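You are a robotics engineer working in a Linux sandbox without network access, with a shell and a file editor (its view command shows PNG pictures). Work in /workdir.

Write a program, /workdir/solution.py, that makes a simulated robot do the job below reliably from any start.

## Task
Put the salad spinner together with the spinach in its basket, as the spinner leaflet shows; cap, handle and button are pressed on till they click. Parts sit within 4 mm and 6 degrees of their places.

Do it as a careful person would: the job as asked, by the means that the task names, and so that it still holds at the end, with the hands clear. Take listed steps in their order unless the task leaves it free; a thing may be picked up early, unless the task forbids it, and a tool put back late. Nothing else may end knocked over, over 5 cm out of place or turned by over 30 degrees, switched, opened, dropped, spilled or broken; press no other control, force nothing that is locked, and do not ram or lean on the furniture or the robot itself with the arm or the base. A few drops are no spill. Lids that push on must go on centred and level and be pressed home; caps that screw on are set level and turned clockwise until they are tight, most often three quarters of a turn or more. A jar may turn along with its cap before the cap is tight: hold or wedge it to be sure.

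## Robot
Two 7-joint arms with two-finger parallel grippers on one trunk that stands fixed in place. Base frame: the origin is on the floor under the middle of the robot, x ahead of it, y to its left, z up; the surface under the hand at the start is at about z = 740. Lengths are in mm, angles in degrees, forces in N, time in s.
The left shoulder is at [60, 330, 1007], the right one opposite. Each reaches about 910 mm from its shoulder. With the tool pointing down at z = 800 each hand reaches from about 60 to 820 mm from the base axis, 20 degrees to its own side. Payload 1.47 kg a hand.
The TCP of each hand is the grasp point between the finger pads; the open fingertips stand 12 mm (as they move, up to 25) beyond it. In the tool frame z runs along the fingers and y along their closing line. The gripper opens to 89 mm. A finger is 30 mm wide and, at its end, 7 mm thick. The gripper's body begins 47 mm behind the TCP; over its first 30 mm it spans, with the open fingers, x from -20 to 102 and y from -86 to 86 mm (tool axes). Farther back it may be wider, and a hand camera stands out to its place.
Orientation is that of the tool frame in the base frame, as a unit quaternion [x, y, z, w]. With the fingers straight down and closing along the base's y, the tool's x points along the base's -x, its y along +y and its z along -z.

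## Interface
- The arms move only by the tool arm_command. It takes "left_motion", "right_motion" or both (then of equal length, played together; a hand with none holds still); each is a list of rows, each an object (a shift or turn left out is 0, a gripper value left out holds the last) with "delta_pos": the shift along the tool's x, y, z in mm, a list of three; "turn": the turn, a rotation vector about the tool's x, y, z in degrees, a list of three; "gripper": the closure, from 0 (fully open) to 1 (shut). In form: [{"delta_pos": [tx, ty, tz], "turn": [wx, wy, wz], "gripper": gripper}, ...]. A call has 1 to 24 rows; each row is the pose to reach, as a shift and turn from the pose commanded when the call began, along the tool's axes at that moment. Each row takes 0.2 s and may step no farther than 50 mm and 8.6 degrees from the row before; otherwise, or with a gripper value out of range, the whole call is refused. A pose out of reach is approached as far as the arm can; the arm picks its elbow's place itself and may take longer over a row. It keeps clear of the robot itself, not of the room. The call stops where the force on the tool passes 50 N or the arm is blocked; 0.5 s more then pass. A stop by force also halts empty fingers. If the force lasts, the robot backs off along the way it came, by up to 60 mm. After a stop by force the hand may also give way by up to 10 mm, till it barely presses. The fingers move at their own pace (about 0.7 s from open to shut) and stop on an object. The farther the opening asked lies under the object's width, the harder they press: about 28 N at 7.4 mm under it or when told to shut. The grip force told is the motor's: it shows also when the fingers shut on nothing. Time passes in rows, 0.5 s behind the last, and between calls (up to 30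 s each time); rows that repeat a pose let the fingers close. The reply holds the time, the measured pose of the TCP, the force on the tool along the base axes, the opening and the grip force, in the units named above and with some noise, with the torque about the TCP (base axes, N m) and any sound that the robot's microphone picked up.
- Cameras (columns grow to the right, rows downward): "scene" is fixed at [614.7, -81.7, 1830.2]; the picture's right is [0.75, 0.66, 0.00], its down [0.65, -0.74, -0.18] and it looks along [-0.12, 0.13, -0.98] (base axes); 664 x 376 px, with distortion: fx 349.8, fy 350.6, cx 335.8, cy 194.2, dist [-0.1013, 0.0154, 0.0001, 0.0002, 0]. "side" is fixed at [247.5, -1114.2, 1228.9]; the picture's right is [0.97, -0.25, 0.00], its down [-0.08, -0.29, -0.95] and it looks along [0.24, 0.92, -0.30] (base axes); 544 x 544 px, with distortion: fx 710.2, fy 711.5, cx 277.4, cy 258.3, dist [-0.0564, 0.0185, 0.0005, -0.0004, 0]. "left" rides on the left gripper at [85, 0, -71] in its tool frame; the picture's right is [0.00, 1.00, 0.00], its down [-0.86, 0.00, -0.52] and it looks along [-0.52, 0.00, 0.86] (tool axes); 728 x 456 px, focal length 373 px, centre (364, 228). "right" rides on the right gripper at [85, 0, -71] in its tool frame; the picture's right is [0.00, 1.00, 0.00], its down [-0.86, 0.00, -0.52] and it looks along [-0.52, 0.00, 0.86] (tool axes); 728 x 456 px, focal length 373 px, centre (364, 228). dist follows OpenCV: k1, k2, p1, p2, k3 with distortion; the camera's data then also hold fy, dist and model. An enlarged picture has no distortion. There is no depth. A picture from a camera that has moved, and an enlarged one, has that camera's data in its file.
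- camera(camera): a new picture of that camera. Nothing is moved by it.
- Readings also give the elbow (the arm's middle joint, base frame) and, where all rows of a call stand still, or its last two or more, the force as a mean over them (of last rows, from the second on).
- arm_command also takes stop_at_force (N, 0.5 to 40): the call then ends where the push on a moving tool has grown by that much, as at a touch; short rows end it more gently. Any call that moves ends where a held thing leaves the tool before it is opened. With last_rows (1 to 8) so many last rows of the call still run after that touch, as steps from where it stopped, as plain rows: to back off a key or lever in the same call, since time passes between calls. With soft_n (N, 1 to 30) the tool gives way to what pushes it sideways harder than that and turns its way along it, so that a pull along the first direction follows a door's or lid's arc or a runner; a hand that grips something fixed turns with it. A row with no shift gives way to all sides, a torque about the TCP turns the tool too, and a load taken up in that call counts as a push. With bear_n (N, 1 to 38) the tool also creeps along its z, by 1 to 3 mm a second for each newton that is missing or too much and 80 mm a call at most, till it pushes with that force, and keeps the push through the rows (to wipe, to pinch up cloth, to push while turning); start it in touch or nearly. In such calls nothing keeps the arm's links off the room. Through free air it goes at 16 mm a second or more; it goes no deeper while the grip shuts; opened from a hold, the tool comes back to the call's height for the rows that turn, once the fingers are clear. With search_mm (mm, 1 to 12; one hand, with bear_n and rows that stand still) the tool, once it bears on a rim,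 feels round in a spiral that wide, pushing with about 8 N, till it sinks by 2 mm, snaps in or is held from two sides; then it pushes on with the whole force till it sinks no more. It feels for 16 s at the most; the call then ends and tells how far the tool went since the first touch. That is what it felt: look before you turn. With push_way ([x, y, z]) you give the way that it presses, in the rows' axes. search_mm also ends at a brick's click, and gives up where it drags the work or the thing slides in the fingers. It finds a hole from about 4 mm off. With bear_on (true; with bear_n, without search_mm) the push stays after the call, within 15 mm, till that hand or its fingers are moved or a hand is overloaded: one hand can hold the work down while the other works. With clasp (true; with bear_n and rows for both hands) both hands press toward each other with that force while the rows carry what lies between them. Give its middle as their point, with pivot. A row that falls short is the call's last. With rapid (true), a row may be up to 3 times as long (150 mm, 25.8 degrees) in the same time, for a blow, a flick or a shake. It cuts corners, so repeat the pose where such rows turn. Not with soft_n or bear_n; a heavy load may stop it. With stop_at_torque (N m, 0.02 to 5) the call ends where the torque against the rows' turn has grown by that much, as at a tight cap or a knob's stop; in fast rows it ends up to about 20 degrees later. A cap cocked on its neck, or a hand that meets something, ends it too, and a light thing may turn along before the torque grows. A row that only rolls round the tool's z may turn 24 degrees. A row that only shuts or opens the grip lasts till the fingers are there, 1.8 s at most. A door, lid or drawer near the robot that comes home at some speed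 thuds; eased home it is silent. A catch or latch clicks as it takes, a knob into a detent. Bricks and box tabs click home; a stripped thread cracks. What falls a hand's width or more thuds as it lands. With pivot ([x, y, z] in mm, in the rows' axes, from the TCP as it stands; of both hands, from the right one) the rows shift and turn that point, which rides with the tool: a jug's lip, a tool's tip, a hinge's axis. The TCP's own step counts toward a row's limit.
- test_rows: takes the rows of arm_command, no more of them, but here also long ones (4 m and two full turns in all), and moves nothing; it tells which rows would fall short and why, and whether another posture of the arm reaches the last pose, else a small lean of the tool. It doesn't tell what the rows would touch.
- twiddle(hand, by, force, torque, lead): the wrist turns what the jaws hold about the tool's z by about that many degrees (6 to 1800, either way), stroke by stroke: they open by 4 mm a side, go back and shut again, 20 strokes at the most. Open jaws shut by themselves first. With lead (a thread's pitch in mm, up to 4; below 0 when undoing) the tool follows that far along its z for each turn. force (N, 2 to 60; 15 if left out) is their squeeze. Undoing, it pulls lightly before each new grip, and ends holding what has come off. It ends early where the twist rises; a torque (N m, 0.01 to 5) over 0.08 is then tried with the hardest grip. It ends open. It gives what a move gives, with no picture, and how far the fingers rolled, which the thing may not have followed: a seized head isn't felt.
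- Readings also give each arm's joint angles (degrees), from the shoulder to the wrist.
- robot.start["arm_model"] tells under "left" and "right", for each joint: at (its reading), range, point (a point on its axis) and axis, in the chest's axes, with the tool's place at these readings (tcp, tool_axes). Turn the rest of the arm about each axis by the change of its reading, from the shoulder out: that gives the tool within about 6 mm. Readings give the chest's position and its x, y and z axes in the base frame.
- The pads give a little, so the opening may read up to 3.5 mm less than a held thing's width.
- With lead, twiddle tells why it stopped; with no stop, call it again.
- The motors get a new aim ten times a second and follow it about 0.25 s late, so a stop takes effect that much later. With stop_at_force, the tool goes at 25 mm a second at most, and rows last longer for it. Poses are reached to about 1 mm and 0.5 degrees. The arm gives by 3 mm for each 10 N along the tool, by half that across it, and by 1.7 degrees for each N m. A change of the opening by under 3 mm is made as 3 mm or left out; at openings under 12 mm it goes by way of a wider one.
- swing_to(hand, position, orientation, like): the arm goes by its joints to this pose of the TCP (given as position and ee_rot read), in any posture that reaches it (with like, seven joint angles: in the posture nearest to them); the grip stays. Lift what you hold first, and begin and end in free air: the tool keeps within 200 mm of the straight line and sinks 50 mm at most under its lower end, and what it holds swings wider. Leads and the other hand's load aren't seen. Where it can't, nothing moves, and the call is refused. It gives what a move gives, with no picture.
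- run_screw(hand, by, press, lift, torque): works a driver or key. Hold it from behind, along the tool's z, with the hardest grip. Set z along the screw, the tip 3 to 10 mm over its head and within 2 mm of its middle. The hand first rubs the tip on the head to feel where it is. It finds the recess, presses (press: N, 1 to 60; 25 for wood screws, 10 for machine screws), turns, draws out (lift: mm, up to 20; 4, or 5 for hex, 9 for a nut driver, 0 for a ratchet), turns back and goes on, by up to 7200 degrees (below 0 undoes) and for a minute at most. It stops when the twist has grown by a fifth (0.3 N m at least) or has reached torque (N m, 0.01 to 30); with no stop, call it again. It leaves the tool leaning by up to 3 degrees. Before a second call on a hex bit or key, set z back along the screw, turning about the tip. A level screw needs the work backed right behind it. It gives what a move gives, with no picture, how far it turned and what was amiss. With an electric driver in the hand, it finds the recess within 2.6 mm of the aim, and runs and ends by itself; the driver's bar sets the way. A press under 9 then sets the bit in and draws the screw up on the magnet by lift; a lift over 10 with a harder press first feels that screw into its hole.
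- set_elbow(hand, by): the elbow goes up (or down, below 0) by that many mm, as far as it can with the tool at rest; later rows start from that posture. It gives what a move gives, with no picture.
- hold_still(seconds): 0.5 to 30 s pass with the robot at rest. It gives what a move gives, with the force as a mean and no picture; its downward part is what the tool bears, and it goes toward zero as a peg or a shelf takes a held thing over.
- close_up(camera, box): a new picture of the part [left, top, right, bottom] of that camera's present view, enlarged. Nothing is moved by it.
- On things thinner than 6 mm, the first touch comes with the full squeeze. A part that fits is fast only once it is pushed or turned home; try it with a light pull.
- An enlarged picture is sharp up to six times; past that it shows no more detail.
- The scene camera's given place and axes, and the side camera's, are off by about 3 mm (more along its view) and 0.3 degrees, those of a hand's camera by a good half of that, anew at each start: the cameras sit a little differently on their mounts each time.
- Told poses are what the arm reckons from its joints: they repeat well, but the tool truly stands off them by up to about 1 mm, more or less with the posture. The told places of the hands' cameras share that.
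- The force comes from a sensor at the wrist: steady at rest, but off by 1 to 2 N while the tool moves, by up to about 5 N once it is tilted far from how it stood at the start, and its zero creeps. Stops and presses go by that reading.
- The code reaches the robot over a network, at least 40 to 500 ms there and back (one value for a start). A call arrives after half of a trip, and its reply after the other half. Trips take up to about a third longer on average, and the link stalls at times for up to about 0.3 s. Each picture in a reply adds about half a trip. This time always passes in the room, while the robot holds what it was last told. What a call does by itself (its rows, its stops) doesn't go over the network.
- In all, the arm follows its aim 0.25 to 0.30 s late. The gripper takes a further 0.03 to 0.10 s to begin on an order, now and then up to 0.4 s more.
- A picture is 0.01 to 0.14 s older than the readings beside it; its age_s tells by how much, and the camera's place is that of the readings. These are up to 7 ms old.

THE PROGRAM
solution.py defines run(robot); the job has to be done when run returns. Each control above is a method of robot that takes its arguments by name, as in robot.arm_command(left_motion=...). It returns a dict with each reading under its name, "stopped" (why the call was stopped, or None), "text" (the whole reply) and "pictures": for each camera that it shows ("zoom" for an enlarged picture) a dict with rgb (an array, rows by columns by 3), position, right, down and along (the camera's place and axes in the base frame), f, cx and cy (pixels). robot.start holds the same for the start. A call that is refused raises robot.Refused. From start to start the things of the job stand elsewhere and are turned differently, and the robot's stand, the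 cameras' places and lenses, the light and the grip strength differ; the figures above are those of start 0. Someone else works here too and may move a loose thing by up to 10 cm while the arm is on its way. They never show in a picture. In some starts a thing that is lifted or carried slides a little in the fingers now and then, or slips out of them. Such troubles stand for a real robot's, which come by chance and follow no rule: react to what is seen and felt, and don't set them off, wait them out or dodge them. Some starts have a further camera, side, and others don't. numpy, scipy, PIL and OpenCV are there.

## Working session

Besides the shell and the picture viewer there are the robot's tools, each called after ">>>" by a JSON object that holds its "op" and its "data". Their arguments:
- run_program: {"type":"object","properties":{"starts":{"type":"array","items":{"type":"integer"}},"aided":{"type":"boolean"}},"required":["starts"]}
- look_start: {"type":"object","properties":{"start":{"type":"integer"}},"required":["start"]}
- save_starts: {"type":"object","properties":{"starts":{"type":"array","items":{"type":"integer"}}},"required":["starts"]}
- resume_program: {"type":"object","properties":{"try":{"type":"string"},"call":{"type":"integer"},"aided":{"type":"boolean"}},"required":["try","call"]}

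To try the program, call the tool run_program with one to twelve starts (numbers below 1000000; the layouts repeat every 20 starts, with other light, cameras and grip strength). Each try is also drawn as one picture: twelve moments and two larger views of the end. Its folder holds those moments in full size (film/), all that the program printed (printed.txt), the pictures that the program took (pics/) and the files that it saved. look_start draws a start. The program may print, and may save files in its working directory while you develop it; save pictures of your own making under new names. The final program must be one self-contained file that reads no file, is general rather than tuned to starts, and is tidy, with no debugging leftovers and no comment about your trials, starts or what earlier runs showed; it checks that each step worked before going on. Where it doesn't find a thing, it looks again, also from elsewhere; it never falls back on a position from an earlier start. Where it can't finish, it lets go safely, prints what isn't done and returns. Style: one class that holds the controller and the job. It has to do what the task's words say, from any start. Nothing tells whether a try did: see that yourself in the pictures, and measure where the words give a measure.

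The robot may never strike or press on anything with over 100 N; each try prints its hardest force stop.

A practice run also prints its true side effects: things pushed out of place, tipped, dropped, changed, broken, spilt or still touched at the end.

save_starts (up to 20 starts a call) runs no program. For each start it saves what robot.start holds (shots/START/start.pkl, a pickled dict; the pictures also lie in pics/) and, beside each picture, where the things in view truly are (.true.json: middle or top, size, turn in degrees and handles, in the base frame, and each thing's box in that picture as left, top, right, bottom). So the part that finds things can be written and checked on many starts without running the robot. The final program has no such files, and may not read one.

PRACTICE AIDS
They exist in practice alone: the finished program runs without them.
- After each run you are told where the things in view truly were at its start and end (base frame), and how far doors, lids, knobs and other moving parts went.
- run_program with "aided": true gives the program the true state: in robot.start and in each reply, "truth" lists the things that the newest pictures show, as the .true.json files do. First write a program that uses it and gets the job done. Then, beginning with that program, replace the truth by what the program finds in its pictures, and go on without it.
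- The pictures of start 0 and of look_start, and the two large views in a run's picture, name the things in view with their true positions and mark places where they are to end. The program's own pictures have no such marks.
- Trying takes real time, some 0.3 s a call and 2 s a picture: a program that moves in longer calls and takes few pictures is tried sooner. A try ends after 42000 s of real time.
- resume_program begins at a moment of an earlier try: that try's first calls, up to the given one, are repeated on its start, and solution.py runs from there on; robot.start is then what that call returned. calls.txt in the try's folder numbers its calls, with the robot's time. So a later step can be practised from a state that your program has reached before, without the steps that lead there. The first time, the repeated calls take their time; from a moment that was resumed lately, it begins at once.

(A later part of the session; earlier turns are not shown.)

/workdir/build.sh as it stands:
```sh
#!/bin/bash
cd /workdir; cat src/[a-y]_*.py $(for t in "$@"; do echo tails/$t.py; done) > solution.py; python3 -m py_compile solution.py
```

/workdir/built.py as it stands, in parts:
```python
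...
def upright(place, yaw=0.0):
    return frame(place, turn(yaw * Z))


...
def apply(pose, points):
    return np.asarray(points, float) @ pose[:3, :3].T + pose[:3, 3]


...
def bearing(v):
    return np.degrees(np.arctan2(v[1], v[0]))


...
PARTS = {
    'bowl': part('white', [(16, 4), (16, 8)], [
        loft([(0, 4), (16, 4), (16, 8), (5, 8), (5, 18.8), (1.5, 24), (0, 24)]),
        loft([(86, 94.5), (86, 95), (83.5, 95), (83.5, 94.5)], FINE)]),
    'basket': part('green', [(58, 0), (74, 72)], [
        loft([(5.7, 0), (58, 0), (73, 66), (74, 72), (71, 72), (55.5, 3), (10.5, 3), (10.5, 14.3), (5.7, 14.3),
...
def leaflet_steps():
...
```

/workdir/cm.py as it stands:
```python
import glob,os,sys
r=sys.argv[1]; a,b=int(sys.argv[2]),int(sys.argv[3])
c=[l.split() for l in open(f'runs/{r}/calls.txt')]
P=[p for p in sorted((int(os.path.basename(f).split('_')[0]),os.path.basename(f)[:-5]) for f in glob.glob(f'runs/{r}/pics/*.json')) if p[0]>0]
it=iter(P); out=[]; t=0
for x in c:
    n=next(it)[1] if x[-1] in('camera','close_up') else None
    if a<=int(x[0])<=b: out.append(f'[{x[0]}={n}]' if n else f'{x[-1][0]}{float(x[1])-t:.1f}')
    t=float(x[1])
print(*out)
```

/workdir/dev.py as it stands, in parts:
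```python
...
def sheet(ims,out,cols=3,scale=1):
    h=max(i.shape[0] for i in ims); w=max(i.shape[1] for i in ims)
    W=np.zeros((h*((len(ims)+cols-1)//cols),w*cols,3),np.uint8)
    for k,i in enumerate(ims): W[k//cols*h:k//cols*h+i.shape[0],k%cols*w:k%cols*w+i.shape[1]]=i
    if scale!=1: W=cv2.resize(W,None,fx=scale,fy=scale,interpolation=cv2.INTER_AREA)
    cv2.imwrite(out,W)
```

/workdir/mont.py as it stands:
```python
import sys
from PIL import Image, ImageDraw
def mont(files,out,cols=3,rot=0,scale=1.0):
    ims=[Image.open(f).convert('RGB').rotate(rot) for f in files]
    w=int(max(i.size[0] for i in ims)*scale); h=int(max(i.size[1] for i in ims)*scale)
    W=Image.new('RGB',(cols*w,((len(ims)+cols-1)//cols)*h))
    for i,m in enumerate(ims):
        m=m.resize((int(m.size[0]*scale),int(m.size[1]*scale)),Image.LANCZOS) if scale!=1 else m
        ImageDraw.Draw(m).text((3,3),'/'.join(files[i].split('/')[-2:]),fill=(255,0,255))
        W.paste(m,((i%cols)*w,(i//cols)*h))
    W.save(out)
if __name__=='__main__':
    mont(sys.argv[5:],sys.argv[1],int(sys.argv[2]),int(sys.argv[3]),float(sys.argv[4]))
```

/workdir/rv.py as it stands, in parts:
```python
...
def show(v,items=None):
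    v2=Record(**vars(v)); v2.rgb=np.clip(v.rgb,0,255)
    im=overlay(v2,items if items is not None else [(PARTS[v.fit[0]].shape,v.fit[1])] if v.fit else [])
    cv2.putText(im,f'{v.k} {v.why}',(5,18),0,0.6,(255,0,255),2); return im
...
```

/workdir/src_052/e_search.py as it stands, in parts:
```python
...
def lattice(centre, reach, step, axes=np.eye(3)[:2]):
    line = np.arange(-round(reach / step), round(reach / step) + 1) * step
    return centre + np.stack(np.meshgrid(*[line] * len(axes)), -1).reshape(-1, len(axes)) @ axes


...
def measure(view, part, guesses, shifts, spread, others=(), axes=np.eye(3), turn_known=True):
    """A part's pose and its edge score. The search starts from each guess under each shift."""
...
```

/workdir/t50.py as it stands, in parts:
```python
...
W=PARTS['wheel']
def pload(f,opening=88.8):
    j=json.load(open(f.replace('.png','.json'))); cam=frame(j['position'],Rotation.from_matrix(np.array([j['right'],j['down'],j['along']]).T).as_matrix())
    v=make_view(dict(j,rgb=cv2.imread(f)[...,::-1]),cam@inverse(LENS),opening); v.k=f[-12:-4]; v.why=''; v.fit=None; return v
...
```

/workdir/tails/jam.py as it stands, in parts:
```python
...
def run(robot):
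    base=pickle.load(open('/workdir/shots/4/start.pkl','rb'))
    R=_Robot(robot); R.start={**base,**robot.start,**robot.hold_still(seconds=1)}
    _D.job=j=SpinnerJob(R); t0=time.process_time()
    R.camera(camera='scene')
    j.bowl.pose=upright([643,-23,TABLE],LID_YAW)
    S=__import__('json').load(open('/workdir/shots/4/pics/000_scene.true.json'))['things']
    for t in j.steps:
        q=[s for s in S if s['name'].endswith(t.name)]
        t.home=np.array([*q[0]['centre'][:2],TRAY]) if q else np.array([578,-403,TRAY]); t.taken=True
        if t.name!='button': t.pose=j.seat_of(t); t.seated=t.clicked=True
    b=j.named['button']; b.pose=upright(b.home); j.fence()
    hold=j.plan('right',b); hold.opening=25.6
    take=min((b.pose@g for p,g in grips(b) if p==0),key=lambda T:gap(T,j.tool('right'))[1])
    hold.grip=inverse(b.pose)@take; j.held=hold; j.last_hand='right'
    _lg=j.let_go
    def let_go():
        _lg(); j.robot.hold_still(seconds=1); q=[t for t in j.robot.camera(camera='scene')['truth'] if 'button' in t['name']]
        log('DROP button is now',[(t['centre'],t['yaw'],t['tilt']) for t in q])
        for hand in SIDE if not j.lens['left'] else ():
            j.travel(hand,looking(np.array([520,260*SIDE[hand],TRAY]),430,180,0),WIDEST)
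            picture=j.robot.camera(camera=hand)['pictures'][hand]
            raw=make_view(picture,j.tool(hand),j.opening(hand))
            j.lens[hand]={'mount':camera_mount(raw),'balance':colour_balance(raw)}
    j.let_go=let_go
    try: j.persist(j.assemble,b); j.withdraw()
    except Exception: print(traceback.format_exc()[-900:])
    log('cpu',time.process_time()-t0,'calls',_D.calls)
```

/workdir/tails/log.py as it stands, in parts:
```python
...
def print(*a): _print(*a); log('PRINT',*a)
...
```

```bash
cd /workdir && sed -E 's/ J [-0-9 ]+/ /' runs/054_start704/log.txt | cut -c1-190 | head -70; ./build.sh
```

```text
2 632s r put/travel 1 [595.   15.  922.4] yaw -165 lean 0 F [ 0.3 -1.4  0.1] o 25.9 27.5 
  MEASURE measure_hold put button #1 score 0.75 z 880.6 err [-3.4 -0.1 -2.4] yaw 0.0 lean 0.5/1 true [596.0, 15.0, 898.0]
  MEASURE sight_seat run lid #2 score 0.57 z 828.9 err [-2.3  0.4 -0.6] yaw 0.0 lean 0.0/0 true [643.0, -24.0, 846.0]
  SEAT button #2 True z 829.0 err [-2.3  0.4 -0.5] yaw 0.0 lean 0.0/0 true [643.0, -24.0, 846.0]
5 634s r put 5 [643.1  25.9 919.5] yaw -165 lean 0 F [ 0.2 -1.6 -0.2] o 25.9 28.0 
6 636s r put 2 [642.4  26.6 914.8] yaw -165 lean 0 F [ 0.4 -1.5 -0.1] o 25.9 27.6 
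7 640s r put/insert/feel 20 [643.2  26.3 880.2] yaw -165 lean 0 F [ 0.5 -1.4  0.4] o 25.9 28.1 ['TOUCH']
8 641s r put/let_go/let_go/set_fingers 1 [643.1  26.3 880.1] yaw -165 lean 0 F [ 0.6 -1.4  0.2] o 34.8 0.1 
9 643s r let_go/let_go/rise 4 [643.6  26.3 910.2] yaw -165 lean 0 F [ 0.8 -1.3  0. ] o 35.2 0.0 
DROP button is now [([644.0, 26.0, 856.0], 88.0, 0)]
12 648s l put/let_go/travel 14 [ 483.7  259.8 1068.9] yaw 180 lean 31 F [-0.6  0.  -0.6] o 88.8 0.1 
14 649s r put/let_go/travel 2 [643.5  26.4 930.8] yaw -165 lean 0 F [ 0.6 -1.4 -0.1] o 34.8 0.1 
15 652s r put/let_go/travel 11 [ 483.5 -260.7 1069.9] yaw -180 lean 32 F [ 0.6 -1.   0.3] o 35.2 0.1 
16 653s r put/let_go/travel/set_fingers 1 [ 483.7 -260.4 1069.6] yaw -180 lean 31 F [ 0.5 -1.1  0.2] o 88.8 0.0 
18 657s r confirm/look_at/travel 10 [634.5  22.  964.8] yaw -150 lean 16 F [ 0.6 -1.3  0.2] o 88.8 0.1 
  MEASURE inspect confirm button #5 score 0.90 z 839.7 err [-0.   0.2 -1.3] yaw 0.0 lean 0.7/0 true [644.0, 26.0, 856.0]
DONE True button z 841.0 err [0.2 0.2 0. ] yaw 0.0 lean 0.0/0 true [644.0, 26.0, 856.0]
20 662s r press/park/travel 17 [ 642.9 -284.  1035.7] yaw 90 lean 24 F [ 0.5 -1.7  0. ] o 88.8 0.0 
21 665s l press/travel 10 [643.6  26.2 918.8] yaw 180 lean 1 F [-0.9 -0.1 -0.7] o 88.8 0.1 
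22 666s l press/travel/set_fingers 1 [642.9  26.9 918.5] yaw 180 lean 0 F [-0.5 -0.4 -0.6] o 0.0 22.5 
23 667s l press/travel/feel 1 [644.1  26.  915.6] yaw -180 lean 0 F [-0.3 -0.2 -0.6] o 0.0 23.1 
24 668s l press 3 [644.4  26.1 906.9] yaw 180 lean 0 F [-0.3 -0.4 -0.8] o 0.0 22.9 
25 670s l press/feel 9 [644.5  25.7 895.4] yaw 180 lean 0 F [-0.7 -0.4  0. ] o 0.0 22.2 ['TOUCH']
26 673s l press/bear 8 [644.5  25.9 895.3] yaw 180 lean 0 F [-0.3 -0.6  3.2] o 0.0 21.9 bear_n=4 
27 675s l press/bear 8 [644.4  25.7 895.1] yaw 180 lean 1 F [ 0.  -0.2  7.4] o 0.0 22.0 bear_n=8 
28 677s l press/bear 8 [644.9  25.8 895. ] yaw 180 lean 0 F [-1.2 -0.2 13.4] o 0.0 22.2 bear_n=14 
29 679s l press/bear 8 [644.4  26.  893.9] yaw 180 lean 1 F [-0.6 -0.7 20.2] o 0.0 21.8 bear_n=20 ['heard: snap']
30 682s l press/bear 8 [644.3  26.  893.9] yaw 180 lean 0 F [ 0.4 -1.8 14. ] o 0.0 22.3 bear_n=14 
31 684s l press/bear 8 [644.1  26.  894. ] yaw -180 lean 0 F [-0.3 -0.3  8.5] o 0.0 22.3 bear_n=8 
32 686s l press/bear 8 [644.   26.1 894.1] yaw 180 lean 0 F [-1.8 -0.5  5.8] o 0.0 22.2 bear_n=4 
33 688s l press/bear 8 [643.4  26.7 894.2] yaw 180 lean 1 F [ 0.3 -1.2  1.9] o 0.0 22.1 bear_n=1 
34 689s l press/rise 3 [643.   26.7 918.2] yaw 180 lean 1 F [-0.7 -0.1 -1.1] o 0.0 22.5 
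35 690s l withdraw/park/travel 1 [642.   25.7 931.4] yaw 180 lean 1 F [-0.6 -0.4 -1.1] o 0.0 22.8 
36 694s l withdraw/park/travel 13 [ 642.7  239.7 1038.5] yaw -90 lean 24 F [-0.5 -0.6 -0.1] o 0.0 22.8 
37 695s l withdraw/park/travel/set_fingers 1 [ 643.2  239.9 1038.2] yaw -90 lean 24 F [-0.8 -0.6 -0.8] o 88.8 0.1 
cpu 1.3396319700000001 calls 37
```

```bash
cd /workdir && cat runs/052_start707/printed.txt runs/052_start705/printed.txt; python3 cm.py 052_start707 250 460
```

```text
Trying again: the handle does not go onto its seat.
Trying again: the handle does not go onto its seat.
The salad spinner is together.
Trying again: the wheel does not go onto its seat.
The salad spinner is together.
a3.4 a1.3 a4.8 [253=293_zoom] a1.6 a2.8 a1.0 a1.1 a0.9 a1.2 a1.0 a3.9 [262=302_zoom] [263=303_zoom] a2.1 a1.1 a4.2 a2.3 a2.4 a1.1 a1.6 a1.4 a1.4 [273=314_zoom] a1.8 a1.5 a1.4 a2.4 a2.3 a2.4 a2.3 a2.3 a2.4 a2.3 a2.3 a2.4 a2.3 a2.4 a1.3 a1.4 a1.6 [291=333_zoom] a3.3 [293=335_right] [294=336_zoom] a4.8 a1.4 a4.7 [298=341_zoom] a1.4 a3.1 a1.2 a0.9 a1.1 a1.1 a5.5 [306=349_zoom] [307=350_zoom] a1.3 a1.1 a3.0 a2.3 a2.4 a1.4 a1.1 a0.9 [316=360_zoom] [317=361_zoom] a1.2 a1.1 a2.9 a2.3 a2.3 a17.4 a2.4 a1.3 a5.4 a5.6 a1.3 a2.7 a1.2 a1.5 a2.0 a2.3 a1.3 [335=380_zoom] a3.4 [337=383_right] [338=384_zoom] a4.0 a1.4 a4.5 [342=388_zoom] a1.4 a3.3 a1.1 a1.0 a1.1 a1.1 a5.2 [350=396_zoom] [351=397_zoom] a1.3 a1.1 a4.6 a1.1 a1.5 a1.6 a4.2 a1.4 [360=407_zoom] a1.9 a1.5 a1.3 a2.5 a2.3 a2.4 a2.3 a2.4 a2.4 a2.3 a1.4 a1.9 a1.6 [374=422_zoom] a4.5 [376=424_right] [377=425_zoom] a2.7 a1.4 a5.2 [381=429_zoom] a1.4 a2.7 a1.2 a0.9 a1.1 a1.2 a4.9 a1.1 [390=438_zoom] [391=439_zoom] a2.0 a1.4 a4.5 a1.1 a1.6 a1.1 a1.6 a1.3 [400=449_zoom] a2.2 a1.6 a0.9 a1.3 a2.4 a2.4 a2.3 a2.3 a2.4 a2.3 a2.4 a2.3 a2.4 a2.3 a2.4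 a1.3 a1.0 a2.8 a1.6
```

```bash
cd /workdir && sed -i "s/j.robot.camera(camera='scene')\['truth'\] if 'button'/j.robot.camera(camera='scene').get('truth',[]) if 'button'/" tails/jam.py && ./build.sh log jam; P=runs/052_start707/pics; python3 mont.py v.png 4 0 0.5 $P/336_zoom.png $P/341_zoom.png $P/349_zoom.png $P/350_zoom.png $P/360_zoom.png $P/361_zoom.png $P/380_zoom.png $P/384_zoom.png $P/388_zoom.png $P/396_zoom.png $P/397_zoom.png $P/407_zoom.png
```

```text
(no output)
```

>>> {"op": "resume_program", "data": {"try": "052_start704", "call": 387}}

```text
start 704: the program ran to its end; ended at 694 s after 38 calls; force stops 0; side effects: none; picture: runs/055_start704/film.png
truly, at the start (base frame, mm): spinner bowl middle [642.0, -23.0, 788.0], turned -89.0 degrees; spinner basket middle [695.0, 193.0, 780.0], turned -93.0 degrees; bunch of fresh spinach middle [745.0, 337.0, 764.0], turned -93.0 degrees; bunch of fresh spinach middle [676.0, 321.0, 764.0], turned -33.0 degrees; bunch of fresh spinach middle [579.0, 181.0, 764.0], turned 79.0 degrees; drive disc middle [567.0, 304.0, 765.0], turned -93.0 degrees; spinner lid middle [701.0, -248.0, 760.0], turned -90.0 degrees; small gear middle [654.0, -413.0, 752.0], turned 164.0 degrees; crank wheel middle [533.0, -196.0, 757.0], turned -132.0 degrees; axle cap middle [628.0, -367.0, 751.0], turned -75.0 degrees; crank handle middle [537.0, -271.0, 755.0], turned 84.0 degrees; brake button middle [578.0, -403.0, 759.0], turned 87.0 degrees; grey tray middle [632.0, 248.0, 745.0], turned -93.0 degrees
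truly, at the end (base frame, mm): spinner bowl middle [643.0, -23.0, 788.0], turned -89.0 degrees; spinner basket middle [642.0, -23.0, 784.0], turned -94.0 degrees; bunch of fresh spinach middle [668.0, -5.0, 771.0], turned -108.0 degrees; bunch of fresh spinach middle [613.0, -12.0, 771.0], turned -48.0 degrees; bunch of fresh spinach middle [640.0, -53.0, 771.0], turned 64.0 degrees; drive disc middle [642.0, -22.0, 835.0], turned -90.0 degrees; spinner lid middle [643.0, -23.0, 846.0], turned -90.0 degrees; small gear middle [642.0, -22.0, 847.0], turned -180.0 degrees; crank wheel middle [643.0, -66.0, 853.0], turned -90.0 degrees; axle cap middle [643.0, -65.0, 861.0], turned -32.0 degrees; crank handle middle [642.0, -87.0, 871.0], turned -55.0 degrees; brake button middle [643.0, 27.0, 855.0], turned 87.0 degrees; grey tray middle [632.0, 248.0, 745.0], turned -93.0 degrees; grey tray middle [648.0, -290.0, 745.0], turned -90.0 degrees; spinner leaflet middle [951.0, 52.0, 873.0], turned -86.0 degrees
```

View /workdir/v.png

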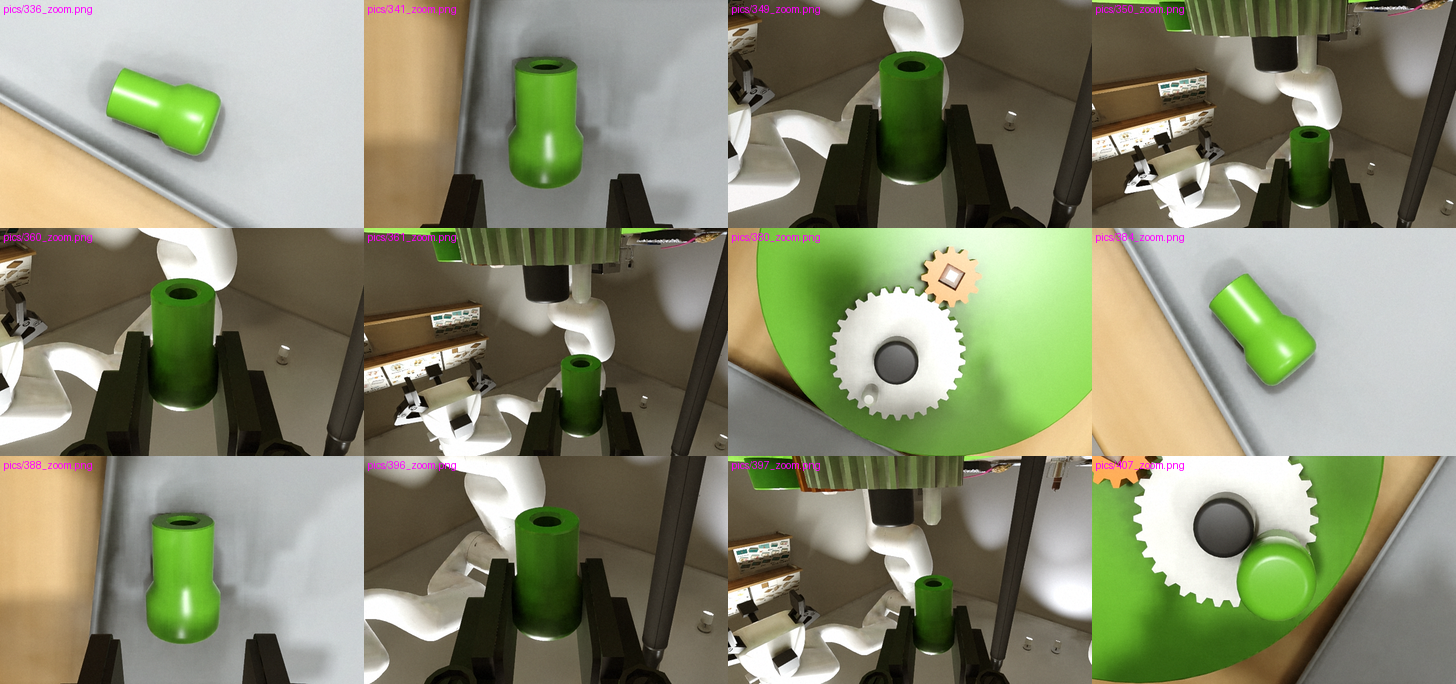

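>>> {"op": "resume_program", "data": {"try": "052_start704", "call": 388}}

```text
start 704: the program ran to its end; ended at 695 s after 38 calls; force stops 0; side effects: none; picture: runs/056_start704/film.png
truly, at the start (base frame, mm): spinner bowl middle [642.0, -23.0, 788.0], turned -89.0 degrees; spinner basket middle [695.0, 193.0, 780.0], turned -93.0 degrees; bunch of fresh spinach middle [745.0, 337.0, 764.0], turned -93.0 degrees; bunch of fresh spinach middle [676.0, 321.0, 764.0], turned -33.0 degrees; bunch of fresh spinach middle [579.0, 181.0, 764.0], turned 79.0 degrees; drive disc middle [567.0, 304.0, 765.0], turned -93.0 degrees; spinner lid middle [701.0, -248.0, 760.0], turned -90.0 degrees; small gear middle [654.0, -413.0, 752.0], turned 164.0 degrees; crank wheel middle [533.0, -196.0, 757.0], turned -132.0 degrees; axle cap middle [628.0, -367.0, 751.0], turned -75.0 degrees; crank handle middle [537.0, -271.0, 755.0], turned 84.0 degrees; brake button middle [578.0, -403.0, 759.0], turned 87.0 degrees; grey tray middle [632.0, 248.0, 745.0], turned -93.0 degrees
truly, at the end (base frame, mm): spinner bowl middle [643.0, -23.0, 788.0], turned -89.0 degrees; spinner basket middle [642.0, -23.0, 784.0], turned -94.0 degrees; bunch of fresh spinach middle [668.0, -5.0, 771.0], turned -108.0 degrees; bunch of fresh spinach middle [613.0, -12.0, 771.0], turned -48.0 degrees; bunch of fresh spinach middle [640.0, -53.0, 771.0], turned 64.0 degrees; drive disc middle [642.0, -22.0, 835.0], turned -90.0 degrees; spinner lid middle [642.0, -23.0, 846.0], turned -90.0 degrees; small gear middle [642.0, -22.0, 847.0], turned -180.0 degrees; crank wheel middle [642.0, -67.0, 853.0], turned -90.0 degrees; axle cap middle [642.0,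 -66.0, 861.0], turned -32.0 degrees; crank handle middle [642.0, -87.0, 871.0], turned -55.0 degrees; brake button middle [643.0, 27.0, 855.0], turned 88.0 degrees; grey tray middle [632.0, 248.0, 745.0], turned -93.0 degrees; grey tray middle [648.0, -290.0, 745.0], turned -90.0 degrees; spinner leaflet middle [951.0, 52.0, 873.0], turned -86.0 degrees
```

```bash
cd /workdir && head -30 t50.py; cat src/d_vision.py
```

```text
from rv import *
import time
W=PARTS['wheel']
def pload(f,opening=88.8):
    j=json.load(open(f.replace('.png','.json'))); cam=frame(j['position'],Rotation.from_matrix(np.array([j['right'],j['down'],j['along']]).T).as_matrix())
    v=make_view(dict(j,rgb=cv2.imread(f)[...,::-1]),cam@inverse(LENS),opening); v.k=f[-12:-4]; v.why=''; v.fit=None; return v
def sides(v,pose,others=()):
    out=[]
    for p in (pose,pose@frame(13*Z,turn(180*X))):
        s=[agreement(v,W.key,q,[*others,(W.body,q)],blur=b)[0] for q in spun(p,range(0,360,12)) for b in (0.3,)]
        out.append(round(float(max(s)),2))
    return out
if __name__=='__main__':
    ims=[]
    for n,o in ((337,88.8),(338,88.8),(358,16),(395,68),(400,68),(323,16)):
        v=pload(f'runs/043_start507/pics/{n}_zoom.png',o); t=time.time()
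        sp=spots(v,W,np.array([345,-190,TRAY]),40,most=1); place=sp[0][1]
        res=[measure(v,W,[upright(place)],lattice(np.zeros(3),4,1),[2,2,1,.3,.3,5],turn_known=False)]
        res+=[measure(v,W,g,lattice(np.zeros(3),7,1),[2,2,2,3,3,8],turn_known=False) for g in tumbled(W,place)]
        print(n,'spot %.2f'%sp[0][0],place[:2],[(round(float(s),2),round(lean(p)),round(p[2,3]),sides(v,p)) for p,s in res],round(time.time()-t,1))
        for p,s in res[1:]: ims.append(show(v,[(W.shape,p)]))
    sheet(ims,'v.png',4,0.5)


# -------------------------------------------------------------------- vision

LENS = frame([85, 0, -71], turn(-31.1 * Y) @ turn(90 * Z))
LENS_SLANT, FOCAL, PICTURE = 31.1, 373.4, np.array([728, 456])


def make_view(picture, tool, opening, mount=LENS, balance=np.ones(3)):
    """A hand camera's picture with the hand's state; balance corrects its colours."""
    camera = tool @ mount
    return Record(rgb=np.float32(picture['rgb'][..., :3] * balance), axes=camera[:3, :3].T, origin=camera[:3, 3],
                  tool=tool, opening=opening, focal=picture['f'],
                  centre=np.array([picture['cx'], picture['cy']]) - 0.5, cache={})


def project(view, points):
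    local = (points - view.origin) @ view.axes.T
    return local[..., :2] / np.maximum(local[..., 2:], 1.0) * view.focal + view.centre


def in_picture(view, pixels, border=1):
    rows, columns = view.rgb.shape[:2]
    return ((pixels >= border) & (pixels <= [columns - 1 - border, rows - 1 - border])).all(-1)


def pixels_per_mm(view, point):
    return view.focal / max((point - view.origin) @ view.axes[2], 1.0)


def sample(image, pixels):
    """Bilinear samples of an image at pixels of any shape."""
    flat = pixels.reshape(-1, 2).astype(np.float32)
    padded = np.resize(flat, (-(-len(flat) // 1024), 1024, 2)) if len(flat) else np.zeros((1, 1024, 2), np.float32)
    values = cv2.remap(image, padded, None, cv2.INTER_LINEAR, borderMode=cv2.BORDER_REPLICATE)
    return values.reshape(-1, *image.shape[2:])[:len(flat)].reshape(*pixels.shape[:-1], *image.shape[2:])


def smooth(view, blur):
    """The picture, blurred, on a scale that gives edges in the shade their due."""
    return cv2.GaussianBlur(16 * np.sqrt(view.rgb + 8), (0, 0), blur)


def tensor(view, blur):
    """Products of the colour gradients: xx, xy, yy."""
    blur = 1.25 ** round(np.log(max(blur, 1.0)) / np.log(1.25))
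    if blur not in view.cache:
        gy, gx = np.gradient(smooth(view, blur) * blur, axis=(0, 1))
        view.cache[blur] = np.dstack([(gx * gx).sum(2), (gx * gy).sum(2), (gy * gy).sum(2)]).astype(np.float32)
    return view.cache[blur]


def edge_normals(view, points, along):
    way = unit(project(view, points + 0.1 * along) - project(view, points))
    return np.stack([-way[..., 1], way[..., 0]], -1)


def edge_score(view, points, along, blur, faint=2.0):
    """How well the picture's edges run along the given ones (about -1 to 1), averaged over the last axis."""
    pixels, n = project(view, points), edge_normals(view, points, along)
    t = sample(tensor(view, blur), pixels)
    total = t[..., 0] + t[..., 2]
    across = t[..., 0] * n[..., 0] ** 2 + 2 * t[..., 1] * n[..., 0] * n[..., 1] + t[..., 2] * n[..., 1] ** 2
    strength = np.sqrt(total) / (np.sqrt(total) + faint)
    score = strength * (2 * (across / (total + 1e-6)) ** 2 - 0.75) / 1.25
    return np.where(in_picture(view, pixels), score, 0).mean(-1)


def nearest_edges(view, image, pixels, normals, reach):
    """Offset along each normal to the clearest edge within reach, and that edge's strength."""
    offsets = np.arange(-np.ceil(reach) - 2, np.ceil(reach) + 3)
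    line = pixels[:, None] + normals[:, None] * offsets[:, None]
    side = 1.5 * normals[:, None, ::-1] * [1, -1]
    colours = (sample(image, line - side) + sample(image, line) + sample(image, line + side)) / 3
    slope = np.linalg.norm(colours[:, 2:] - colours[:, :-2], axis=2) / 2
    before, middle, after = slope[:, :-2], slope[:, 1:-1], slope[:, 2:]
    crest = (middle >= before) & (middle > after) & in_picture(view, line[:, 2:-2])
    merit = crest * np.sqrt(middle) * np.exp(-0.7 * (offsets[2:-2] / reach) ** 2)
    row, best = np.arange(len(pixels)), merit.argmax(1)
    a, b, c = before[row, best], middle[row, best], after[row, best]
    fraction = np.clip(0.5 * (a - c) / np.minimum(a - 2 * b + c, -1e-6), -0.5, 0.5)
    return offsets[2:-2][best] + fraction, b * crest[row, best]


def nudged(pose, change, axes):
    """A pose shifted along and turned about the given axes, at its own origin."""
    return frame(pose[:3, 3] + axes @ change[:3], turn(axes @ change[3:]) @ pose[:3, :3])


def fit(view, shape, guess, spread, others=(), axes=np.eye(3), reach=2.0):
    """Fit a shape to the edges in a view.

    spread: how far the guess may be off (three shifts, three turns, in the given axes);
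    reach: how far from the guess, in mm, edges are sought."""
    spread, image, change = np.maximum(np.array(spread, float), 1e-3), smooth(view, 1.0), np.zeros(6)
    for narrowing in (1, 0.7, 0.45, 0.3, 0.2, 0.12):
        pose = nudged(guess, change, axes)
        points, along = contour(view, shape, pose, others)
        if len(points) < 12:
            break
        world = apply(pose, points)
        pixels, normals = project(view, world), edge_normals(view, world, along @ pose[:3, :3].T)
        span = max(2.5, reach * narrowing * pixels_per_mm(view, world.mean(0)))
        gaps, strength = nearest_edges(view, image, pixels, normals, span)
        probes = [apply(nudged(guess, change + 0.01 * step, axes), points) for step in np.eye(6)]
        slopes = np.stack([((project(view, p) - pixels) * normals).sum(1) / 0.01 for p in probes], 1)
        trust = np.clip((strength - 0.5) / 2.0, 0, 1) * 150 / max(len(points), 150) / span ** 2
        step = np.zeros(6)
        for cut in (1.5, 1.0, 0.7, 0.7):
            weight = trust * np.clip(1 - ((gaps - slopes @ step) / (cut * span)) ** 2, 0, 1) ** 2
            normal = slopes.T @ (slopes * weight[:, None]) + np.diag(spread ** -2)
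            step = np.linalg.solve(normal, slopes.T @ (weight * gaps) - change / spread ** 2)
        change += step
    return nudged(guess, change, axes)


def agreement(view, shape, pose, others=(), shifts=np.zeros((1, 3)), blur=0.2):
    """The edge score of a shape at a pose, for each of some shifts; blur in mm. Short outlines count less."""
    points, along = contour(view, shape, pose, others, most=160)
    if len(points) < 12:
        return np.zeros(len(shifts))
    world = apply(pose, points)
    blur *= pixels_per_mm(view, world.mean(0))
    return edge_score(view, world + shifts[:, None], along @ pose[:3, :3].T, blur) * min(1, len(points) / 45)
```

```bash
cd /workdir && sed -i "s/hold.opening=25.6/hold.opening=40/" tails/jam.py && ./build.sh log jam; sed -n 1,60p src/e_search.py; cat > t62.py <<'EOF'
from t50 import *
P='runs/052_start707/pics/%d_zoom.png'
S={s.name:s for s in leaflet_steps()}
H=S['handle']; crank=H.mark
def top(n,guess):
    v=pload(P%n); 
    best=max((measure(v,W,[upright(guess+[0,0,0],y)],lattice(np.zeros(3),12,1),[2,2,1.5,.5,.5,5],[(PARTS['cap'].shape,upright(guess+15*Z))],turn_known=False) for y in (-90,)),key=lambda r:r[1])
    return best
for n in (333,380):
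    p,s=top(n,np.array([407,-66,839.])); print(n,p[:3,3],bearing(p[:3,0]),round(s,2),'pin',apply(p,[21,0,14]))
    if n==333: w0=upright([*p[:2,3],839],bearing(p[:3,0]))
    else: w1=upright([*p[:2,3],839],bearing(p[:3,0]))
ims=[]
for n,w in ((350,w0),(361,w0),(397,w1)):
    v=pload(P%n,23); others=[(PARTS['cap'].shape,upright(w[:3,3]+14*Z))]
    p,s=measure(v,crank,[w],lattice(np.zeros(3),6,0.75),[2,2,0.4,0,0,0],others,turn_known=False)
    print(n,'cam',v.origin,'along',v.axes[2],'fit',p[:3,3],round(bearing(p[:3,0]),1),round(s,2),'pin',apply(p,[21,0,14]),'prior pin',apply(w,[21,0,14]))
    ims.append(show(v,[(W.shape,p)]))
sheet(ims,'v.png',2,1)
EOF
python3 t62.py
```

```text
def tint(view, colour):
    """How much of a colour each pixel has; a part of that colour stands out by about 1."""
    if colour not in view.cache:
        r, g, b = cv2.split(cv2.GaussianBlur(view.rgb, (0, 0), 0.8))
        green = np.clip((g - np.maximum(0.9 * r, b)) / (g + 15) / 0.25, 0, 1)
        view.cache[colour] = np.float32({
            'green': lambda: green * np.clip((g - 30) / 50, 0, 1),
            'leaf': lambda: green * np.clip((190 - g) / 70, 0, 1),
            'red': lambda: np.clip(((r - np.maximum(g, b)) / (r + 15) - 0.3) / 0.2, 0, 1),
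            'orange': lambda: np.clip((np.minimum(r - g, 0.8 * (g - b) * r / (g + 15)) / (r + 15) - 0.1) / 0.2, 0, 1.5),
            'black': lambda: 2 * np.log(270 / (np.maximum(np.maximum(r, g), b) + 15)) * (1 - green),
            'white': lambda: np.minimum(np.minimum(r, g), b) / 25,
        }[colour]())
    return view.cache[colour]


def stand_out(view, part, feet, axes=np.eye(3)):
    """How well the part's outline, with its foot at each of these places, parts its colour from the rest."""
    ways = ring(20)
    sight = (feet - view.origin) @ axes + part.hull[-1, 1] * Z
    slant = sight[:, :2] @ ways.T / -sight[:, 2:]
    radius, height = np.moveaxis(part.hull[(part.hull[:, 0] + slant[..., None] * part.hull[:, 1]).argmax(2)], 2, 0)
    margin = 2.0 + 0.04 * part.hull[:, 0].max()
    levels, seen = [], True
    for offset in (-margin, margin):
        points = feet[:, None] + np.dstack([(radius + offset)[..., None] * ways, height]) @ axes.T
        pixels = project(view, points)
        levels.append(sample(tint(view, part.colour), pixels))
        seen = seen & (sample(clear_of_fingers(view), pixels) > 0.5) & in_picture(view, pixels)
    return (np.clip(levels[0] - levels[1], -1, 1) * seen).sum(1) / np.maximum(seen.sum(1), 15)


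def clear_of_fingers(view):
    if 'clear' not in view.cache:
        mask = np.ones(view.rgb.shape[:2], np.float32)
        for low, high in finger_boxes(view.opening):
            corners = np.stack(np.meshgrid(*zip(low - 1.5, high + 1.5)), -1).reshape(-1, 3)
            for side in (1, -1):
                pixels = project(view, apply(view.tool, corners * [1, side, 1]))
                cv2.fillConvexPoly(mask, cv2.convexHull(pixels.astype(np.int32)), 0)
        view.cache['clear'] = mask
    return view.cache['clear']


def spots(view, part, centre, reach, most=4):
    """The likeliest places of a part within reach of a centre, as (score, place), best first."""
    step = 1.5 + part.hull[:, 0].max() / 30
    feet = lattice(centre, reach, step)
    pixels = project(view, feet + part.hull[-1, 1] * Z)
    feet = feet[in_picture(view, pixels)]
    found = []
    scores = stand_out(view, part, feet) if len(feet) else []
    while len(found) < most and len(feet):
        near = lattice(feet[scores.argmax()], step, step / 4)
        fine = stand_out(view, part, near)
        weight = np.exp((fine - fine.max()) / 0.02)
        found.append((fine.max(), weight @ near / weight.sum()))
        others = np.linalg.norm(feet - found[-1][1], axis=1) > 1.5 * part.hull[:, 0].max()
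333 [404.85 -67.02 841.03] -91.68404366671413 0.7 pin [404.26 -87.98 855.07]
380 [404.17 -68.12 840.85] -96.37800025159642 0.68 pin [401.85 -88.95 854.91]
350 cam [ 466.  -154.4  845.3] along [-0.6   0.64  0.48] fit [402.79 -62.27 838.66] -91.7 0.46 pin [402.17 -83.26 852.66] prior pin [404.24 -88.01 853.  ]
361 cam [ 464.6 -152.5  846.6] along [-0.6   0.65  0.46] fit [400.26 -60.53 838.85] -91.7 0.45 pin [399.65 -81.52 852.85] prior pin [404.24 -88.01 853.  ]
397 cam [ 474.8 -142.7  848.2] along [-0.72  0.53  0.45] fit [403.27 -66.79 838.51] -96.4 0.47 pin [400.94 -87.66 852.51] prior pin [401.84 -88.99 853.  ]
```

>>> {"op": "resume_program", "data": {"try": "052_start704", "call": 388}}

```text
start 704: the program ran to its end; ended at 748 s after 65 calls; force stops 0; side effects: none; picture: runs/057_start704/film.png
truly, at the start (base frame, mm): spinner bowl middle [642.0, -23.0, 788.0], turned -89.0 degrees; spinner basket middle [695.0, 193.0, 780.0], turned -93.0 degrees; bunch of fresh spinach middle [745.0, 337.0, 764.0], turned -93.0 degrees; bunch of fresh spinach middle [676.0, 321.0, 764.0], turned -33.0 degrees; bunch of fresh spinach middle [579.0, 181.0, 764.0], turned 79.0 degrees; drive disc middle [567.0, 304.0, 765.0], turned -93.0 degrees; spinner lid middle [701.0, -248.0, 760.0], turned -90.0 degrees; small gear middle [654.0, -413.0, 752.0], turned 164.0 degrees; crank wheel middle [533.0, -196.0, 757.0], turned -132.0 degrees; axle cap middle [628.0, -367.0, 751.0], turned -75.0 degrees; crank handle middle [537.0, -271.0, 755.0], turned 84.0 degrees; brake button middle [578.0, -403.0, 759.0], turned 87.0 degrees; grey tray middle [632.0, 248.0, 745.0], turned -93.0 degrees
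truly, at the end (base frame, mm): spinner bowl middle [643.0, -22.0, 788.0], turned -89.0 degrees; spinner basket middle [642.0, -23.0, 784.0], turned -94.0 degrees; bunch of fresh spinach middle [668.0, -5.0, 771.0], turned -108.0 degrees; bunch of fresh spinach middle [613.0, -12.0, 771.0], turned -48.0 degrees; bunch of fresh spinach middle [640.0, -53.0, 771.0], turned 64.0 degrees; drive disc middle [642.0, -22.0, 835.0], turned -90.0 degrees; spinner lid middle [642.0, -23.0, 846.0], turned -90.0 degrees; small gear middle [642.0, -22.0, 847.0], turned -180.0 degrees; crank wheel middle [643.0, -66.0, 853.0], turned -90.0 degrees; axle cap middle [642.0, -65.0, 861.0], turned -31.0 degrees; crank handle middle [643.0, -87.0, 871.0], turned -55.0 degrees; brake button middle [642.0, 27.0, 855.0], turned 88.0 degrees; grey tray middle [648.0, -290.0, 745.0], turned -90.0 degrees; grey tray middle [632.0, 248.0, 745.0], turned -93.0 degrees; spinner leaflet middle [951.0, 52.0, 873.0], turned -86.0 degrees
Trying again: the button is no longer held as it was taken.
```

```bash
cd /workdir && ./build.sh; grep -n -A32 "^def best_shift" src/*.py | cut -d- -f3- | cut -c1-130 | head -50; grep -h "SEAT handle" runs/0[2-5]*/log.txt | cut -c1-110 | tail -45
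```

```text
src/e_search.py:118:def best_shift(view, shape, poses, shifts, others=(), blur=0.6):
    """Of some poses, each under some shifts, the one that best agrees with the view."""
    scores = np.array([agreement(view, shape, pose, others, shifts, blur) for pose in poses])
    pose, shift = np.unravel_index(scores.argmax(), scores.shape)
    return shifted(poses[pose], shifts[shift])


def spun(pose, angles):
    return [pose @ upright(np.zeros(3), angle) for angle in angles]


def measure(view, part, guesses, shifts, spread, others=(), axes=np.eye(3), turn_known=True):
    """A part's pose and its edge score. The search starts from each guess under each shift."""
    if not turn_known and part.pitch:
        guesses = [pose for guess in guesses for pose in spun(guess, np.arange(0, part.pitch, part.pitch / 6))]
    shape = part.shape if turn_known else part.body
    pose = best_shift(view, shape, guesses, shifts, others)
    if part.key and not turn_known:
        pose = fit(view, shape, pose, spread, others, axes)
        turns = spun(pose, np.arange(0, part.period, part.pitch or 3))
        pose = best_shift(view, part.key, turns, np.zeros((1, 3)), [*others, (part.body, pose)], blur=0.4)
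    pose = fit(view, part.shape, pose, spread, others, axes)
    return pose, agreement(view, part.shape, pose, others)[0]


def right_way_up(view, cap):
    """The cap's pose, turned end for end if the end that a view shows says so: the open one has a dark middle."""
    flipped = cap @ frame(PARTS['cap'].height * Z, turn(180 * X))
    facing = unit(view.origin - cap[:3, 3]) @ cap[:3, 2]
    open_end, shut_end = (flipped, cap) if facing > 0 else (cap, flipped)
    circles = np.multiply.outer([2.4, 6.5], [heading(angle) for angle in range(0, 360, 15)])
    middle, rim = np.median(sample(view.rgb, project(view, apply(open_end, circles))).mean(2), 1) + 3
    return cap if abs(facing) < 0.35 else open_end if middle < 0.6 * rim else shut_end
  SEAT handle #78 False z 839.0 err [-0.2  0.  -0.5] yaw -0.3 lean 0.0/0 true [585.0, 52.0, 853.0]
  SEAT handle #82 True z 839.0 err [ 0.5 -0.1 -0.5] yaw 0.6 lean 0.0/0 true [585.0, 52.0, 853.0]
  SEAT handle #82 True z 839.0 err [ 0.4  0.9 -0.5] yaw 0.0 lean 0.0/0 true [584.0, 52.0, 853.0]
  SEAT handle #88 True z 839.0 err [-0.7  0.8 -0.5] yaw -0.1 lean 0.0/0 true [644.0, -66.0, 853.0]
  SEAT handle #90 True z 839.0 err [-0.   0.5 -0.5] yaw -0.1 lean 0.0/0 true [640.0, -5.0, 853.0]
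  SEAT handle #78 False z 839.0 err [-0.8  0.4 -0.5] yaw -0.6 lean 0.0/0 true [584.0, 51.0, 853.0]
  SEAT handle #92 True z 839.0 err [ 1.2 -0.6 -0.5] yaw -0.2 lean 0.0/0 true [580.0, -18.0, 853.0]
  SEAT handle #80 True z 839.0 err [ 0.2  0.4 -0.5] yaw 0.2 lean 0.0/0 true [620.0, -17.0, 853.0]
  SEAT handle #82 False z 839.0 err [ 0.1 -0.4 -0.5] yaw -0.6 lean 0.0/0 true [406.0, -68.0, 853.0]
  SEAT handle #96 True z 839.0 err [-0.2  3.3 -0.5] yaw -0.4 lean 0.0/0 true [564.0, 68.0, 853.0]
  SEAT handle #98 False z 839.0 err [-0.2  3.3 -0.5] yaw 0.6 lean 0.0/0 true [564.0, 68.0, 853.0]
  SEAT handle #81 True z 839.0 err [-0.  -3.7 -0.5] yaw 0.5 lean 0.0/0 true [610.0, 40.0, 853.0]
  SEAT handle #83 False z 839.0 err [ 1.  -3.7 -0.5] yaw 0.5 lean 0.0/0 true [609.0, 40.0, 853.0]
  SEAT handle #161 True z 839.0 err [ 0.2  0.4 -0.5] yaw 0.7 lean 0.0/0 true [451.0, -10.0, 853.0]
  SEAT handle #164 True z 839.0 err [-0.1  1.  -0.5] yaw 0.4 lean 0.0/0 true [494.0, -57.0, 853.0]
  SEAT handle #207 True z 839.0 err [-0.6  0.7 -0.5] yaw 0.1 lean 0.0/0 true [493.0, -58.0, 853.0]
  SEAT handle #134 True z 839.0 err [ 0.1  1.  -0.5] yaw 0.6 lean 0.0/0 true [450.0, -10.0, 853.0]
  SEAT handle #264 True z 839.0 err [ 1.7 -1.2 -0.5] yaw -0.1 lean 0.0/0 true [635.0, -10.0, 853.0]
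  SEAT handle #79 True z 839.0 err [-1.   0.7 -0.5] yaw 0.0 lean 0.0/0 true [585.0, 53.0, 853.0]
  SEAT handle #85 False z 839.0 err [  82.6 -111.9   -0.5] yaw 9.9 lean 0.0/0 true [416.0, 143.0, 853.0]
  SEAT handle #91 True z 839.0 err [ 0.1  0.8 -0.5] yaw 1.7 lean 0.0/0 true [416.0, 143.0, 853.0]
  SEAT handle #94 True z 839.0 err [-0.2  1.  -0.5] yaw 1.7 lean 0.0/0 true [416.0, 143.0, 853.0]
  SEAT handle #94 True z 839.0 err [-0.8  0.9 -0.5] yaw 0.0 lean 0.0/0 true [642.0, -66.0, 853.0]
  SEAT handle #80 False z 839.0 err [-0.3 -0.2 -0.5] yaw -0.3 lean 0.0/0 true [521.0, -47.0, 853.0]
  SEAT handle #85 True z 839.0 err [ 1.3 -0.9 -0.5] yaw 0.5 lean 0.0/0 true [587.0, -5.0, 853.0]
  SEAT handle #82 True z 839.0 err [ 0.6  1.6 -0.5] yaw -0.5 lean 0.0/0 true [461.0, -5.0, 853.0]
  SEAT handle #85 True z 839.0 err [ 1.2  0.5 -0.5] yaw 0.1 lean 0.0/0 true [496.0, 31.0, 853.0]
  SEAT handle #79 True z 839.0 err [ 0.5  0.2 -0.5] yaw -0.2 lean 0.0/0 true [493.0, -58.0, 853.0]
  SEAT handle #92 True z 839.0 err [ 0.1 -0.8 -0.5] yaw 0.1 lean 0.0/0 true [590.0, -5.0, 853.0]
  SEAT handle #79 True z 839.0 err [-0.1  1.3 -0.5] yaw -0.2 lean 0.0/0 true [640.0, -8.0, 853.0]
  SEAT handle #81 False z 839.0 err [-0.8  0.3 -0.5] yaw 0.3 lean 0.0/0 true [566.0, 68.0, 853.0]
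  SEAT handle #90 True z 839.0 err [ 0.2  1.1 -0.5] yaw -0.0 lean 0.0/0 true [609.0, 38.0, 853.0]
  SEAT handle #82 True z 839.0 err [-0.1  0.4 -0.5] yaw -0.0 lean 0.0/0 true [568.0, -54.0, 853.0]
  SEAT handle #82 True z 839.0 err [ 0.8 -0.5 -0.5] yaw -0.2 lean 0.0/0 true [451.0, -11.0, 853.0]
  SEAT handle #83 False z 839.0 err [ 0.2 -0.  -0.5] yaw -0.2 lean 0.0/0 true [631.0, -11.0, 853.0]
  SEAT handle #87 True z 839.0 err [-0.8  0.7 -0.5] yaw 0.1 lean 0.0/0 true [457.0, -27.0, 853.0]
  SEAT handle #79 True z 839.0 err [ 0.3 -0.2 -0.5] yaw -0.6 lean 0.0/0 true [426.0, 38.0, 853.0]
  SEAT handle #95 True z 839.0 err [ 0.6 -0.5 -0.5] yaw -0.6 lean 0.0/0 true [422.0, 38.0, 853.0]
  SEAT handle #87 True z 839.0 err [ 0.4  0.3 -0.5] yaw -0.4 lean 0.0/0 true [575.0, -14.0, 853.0]
  SEAT handle #81 True z 839.0 err [ 0.1  1.  -0.5] yaw 0.0 lean 0.0/0 true [620.0, -18.0, 853.0]
  SEAT handle #85 True z 839.0 err [ 0.   1.2 -0.5] yaw -0.1 lean 0.0/0 true [620.0, -18.0, 853.0]
  SEAT handle #87 True z 839.0 err [-0.   0.2 -0.5] yaw -0.1 lean 0.0/0 true [570.0, -56.0, 853.0]
  SEAT handle #87 True z 839.0 err [ 0.2  0.1 -0.5] yaw 0.4 lean 0.0/0 true [429.0, 38.0, 853.0]
```

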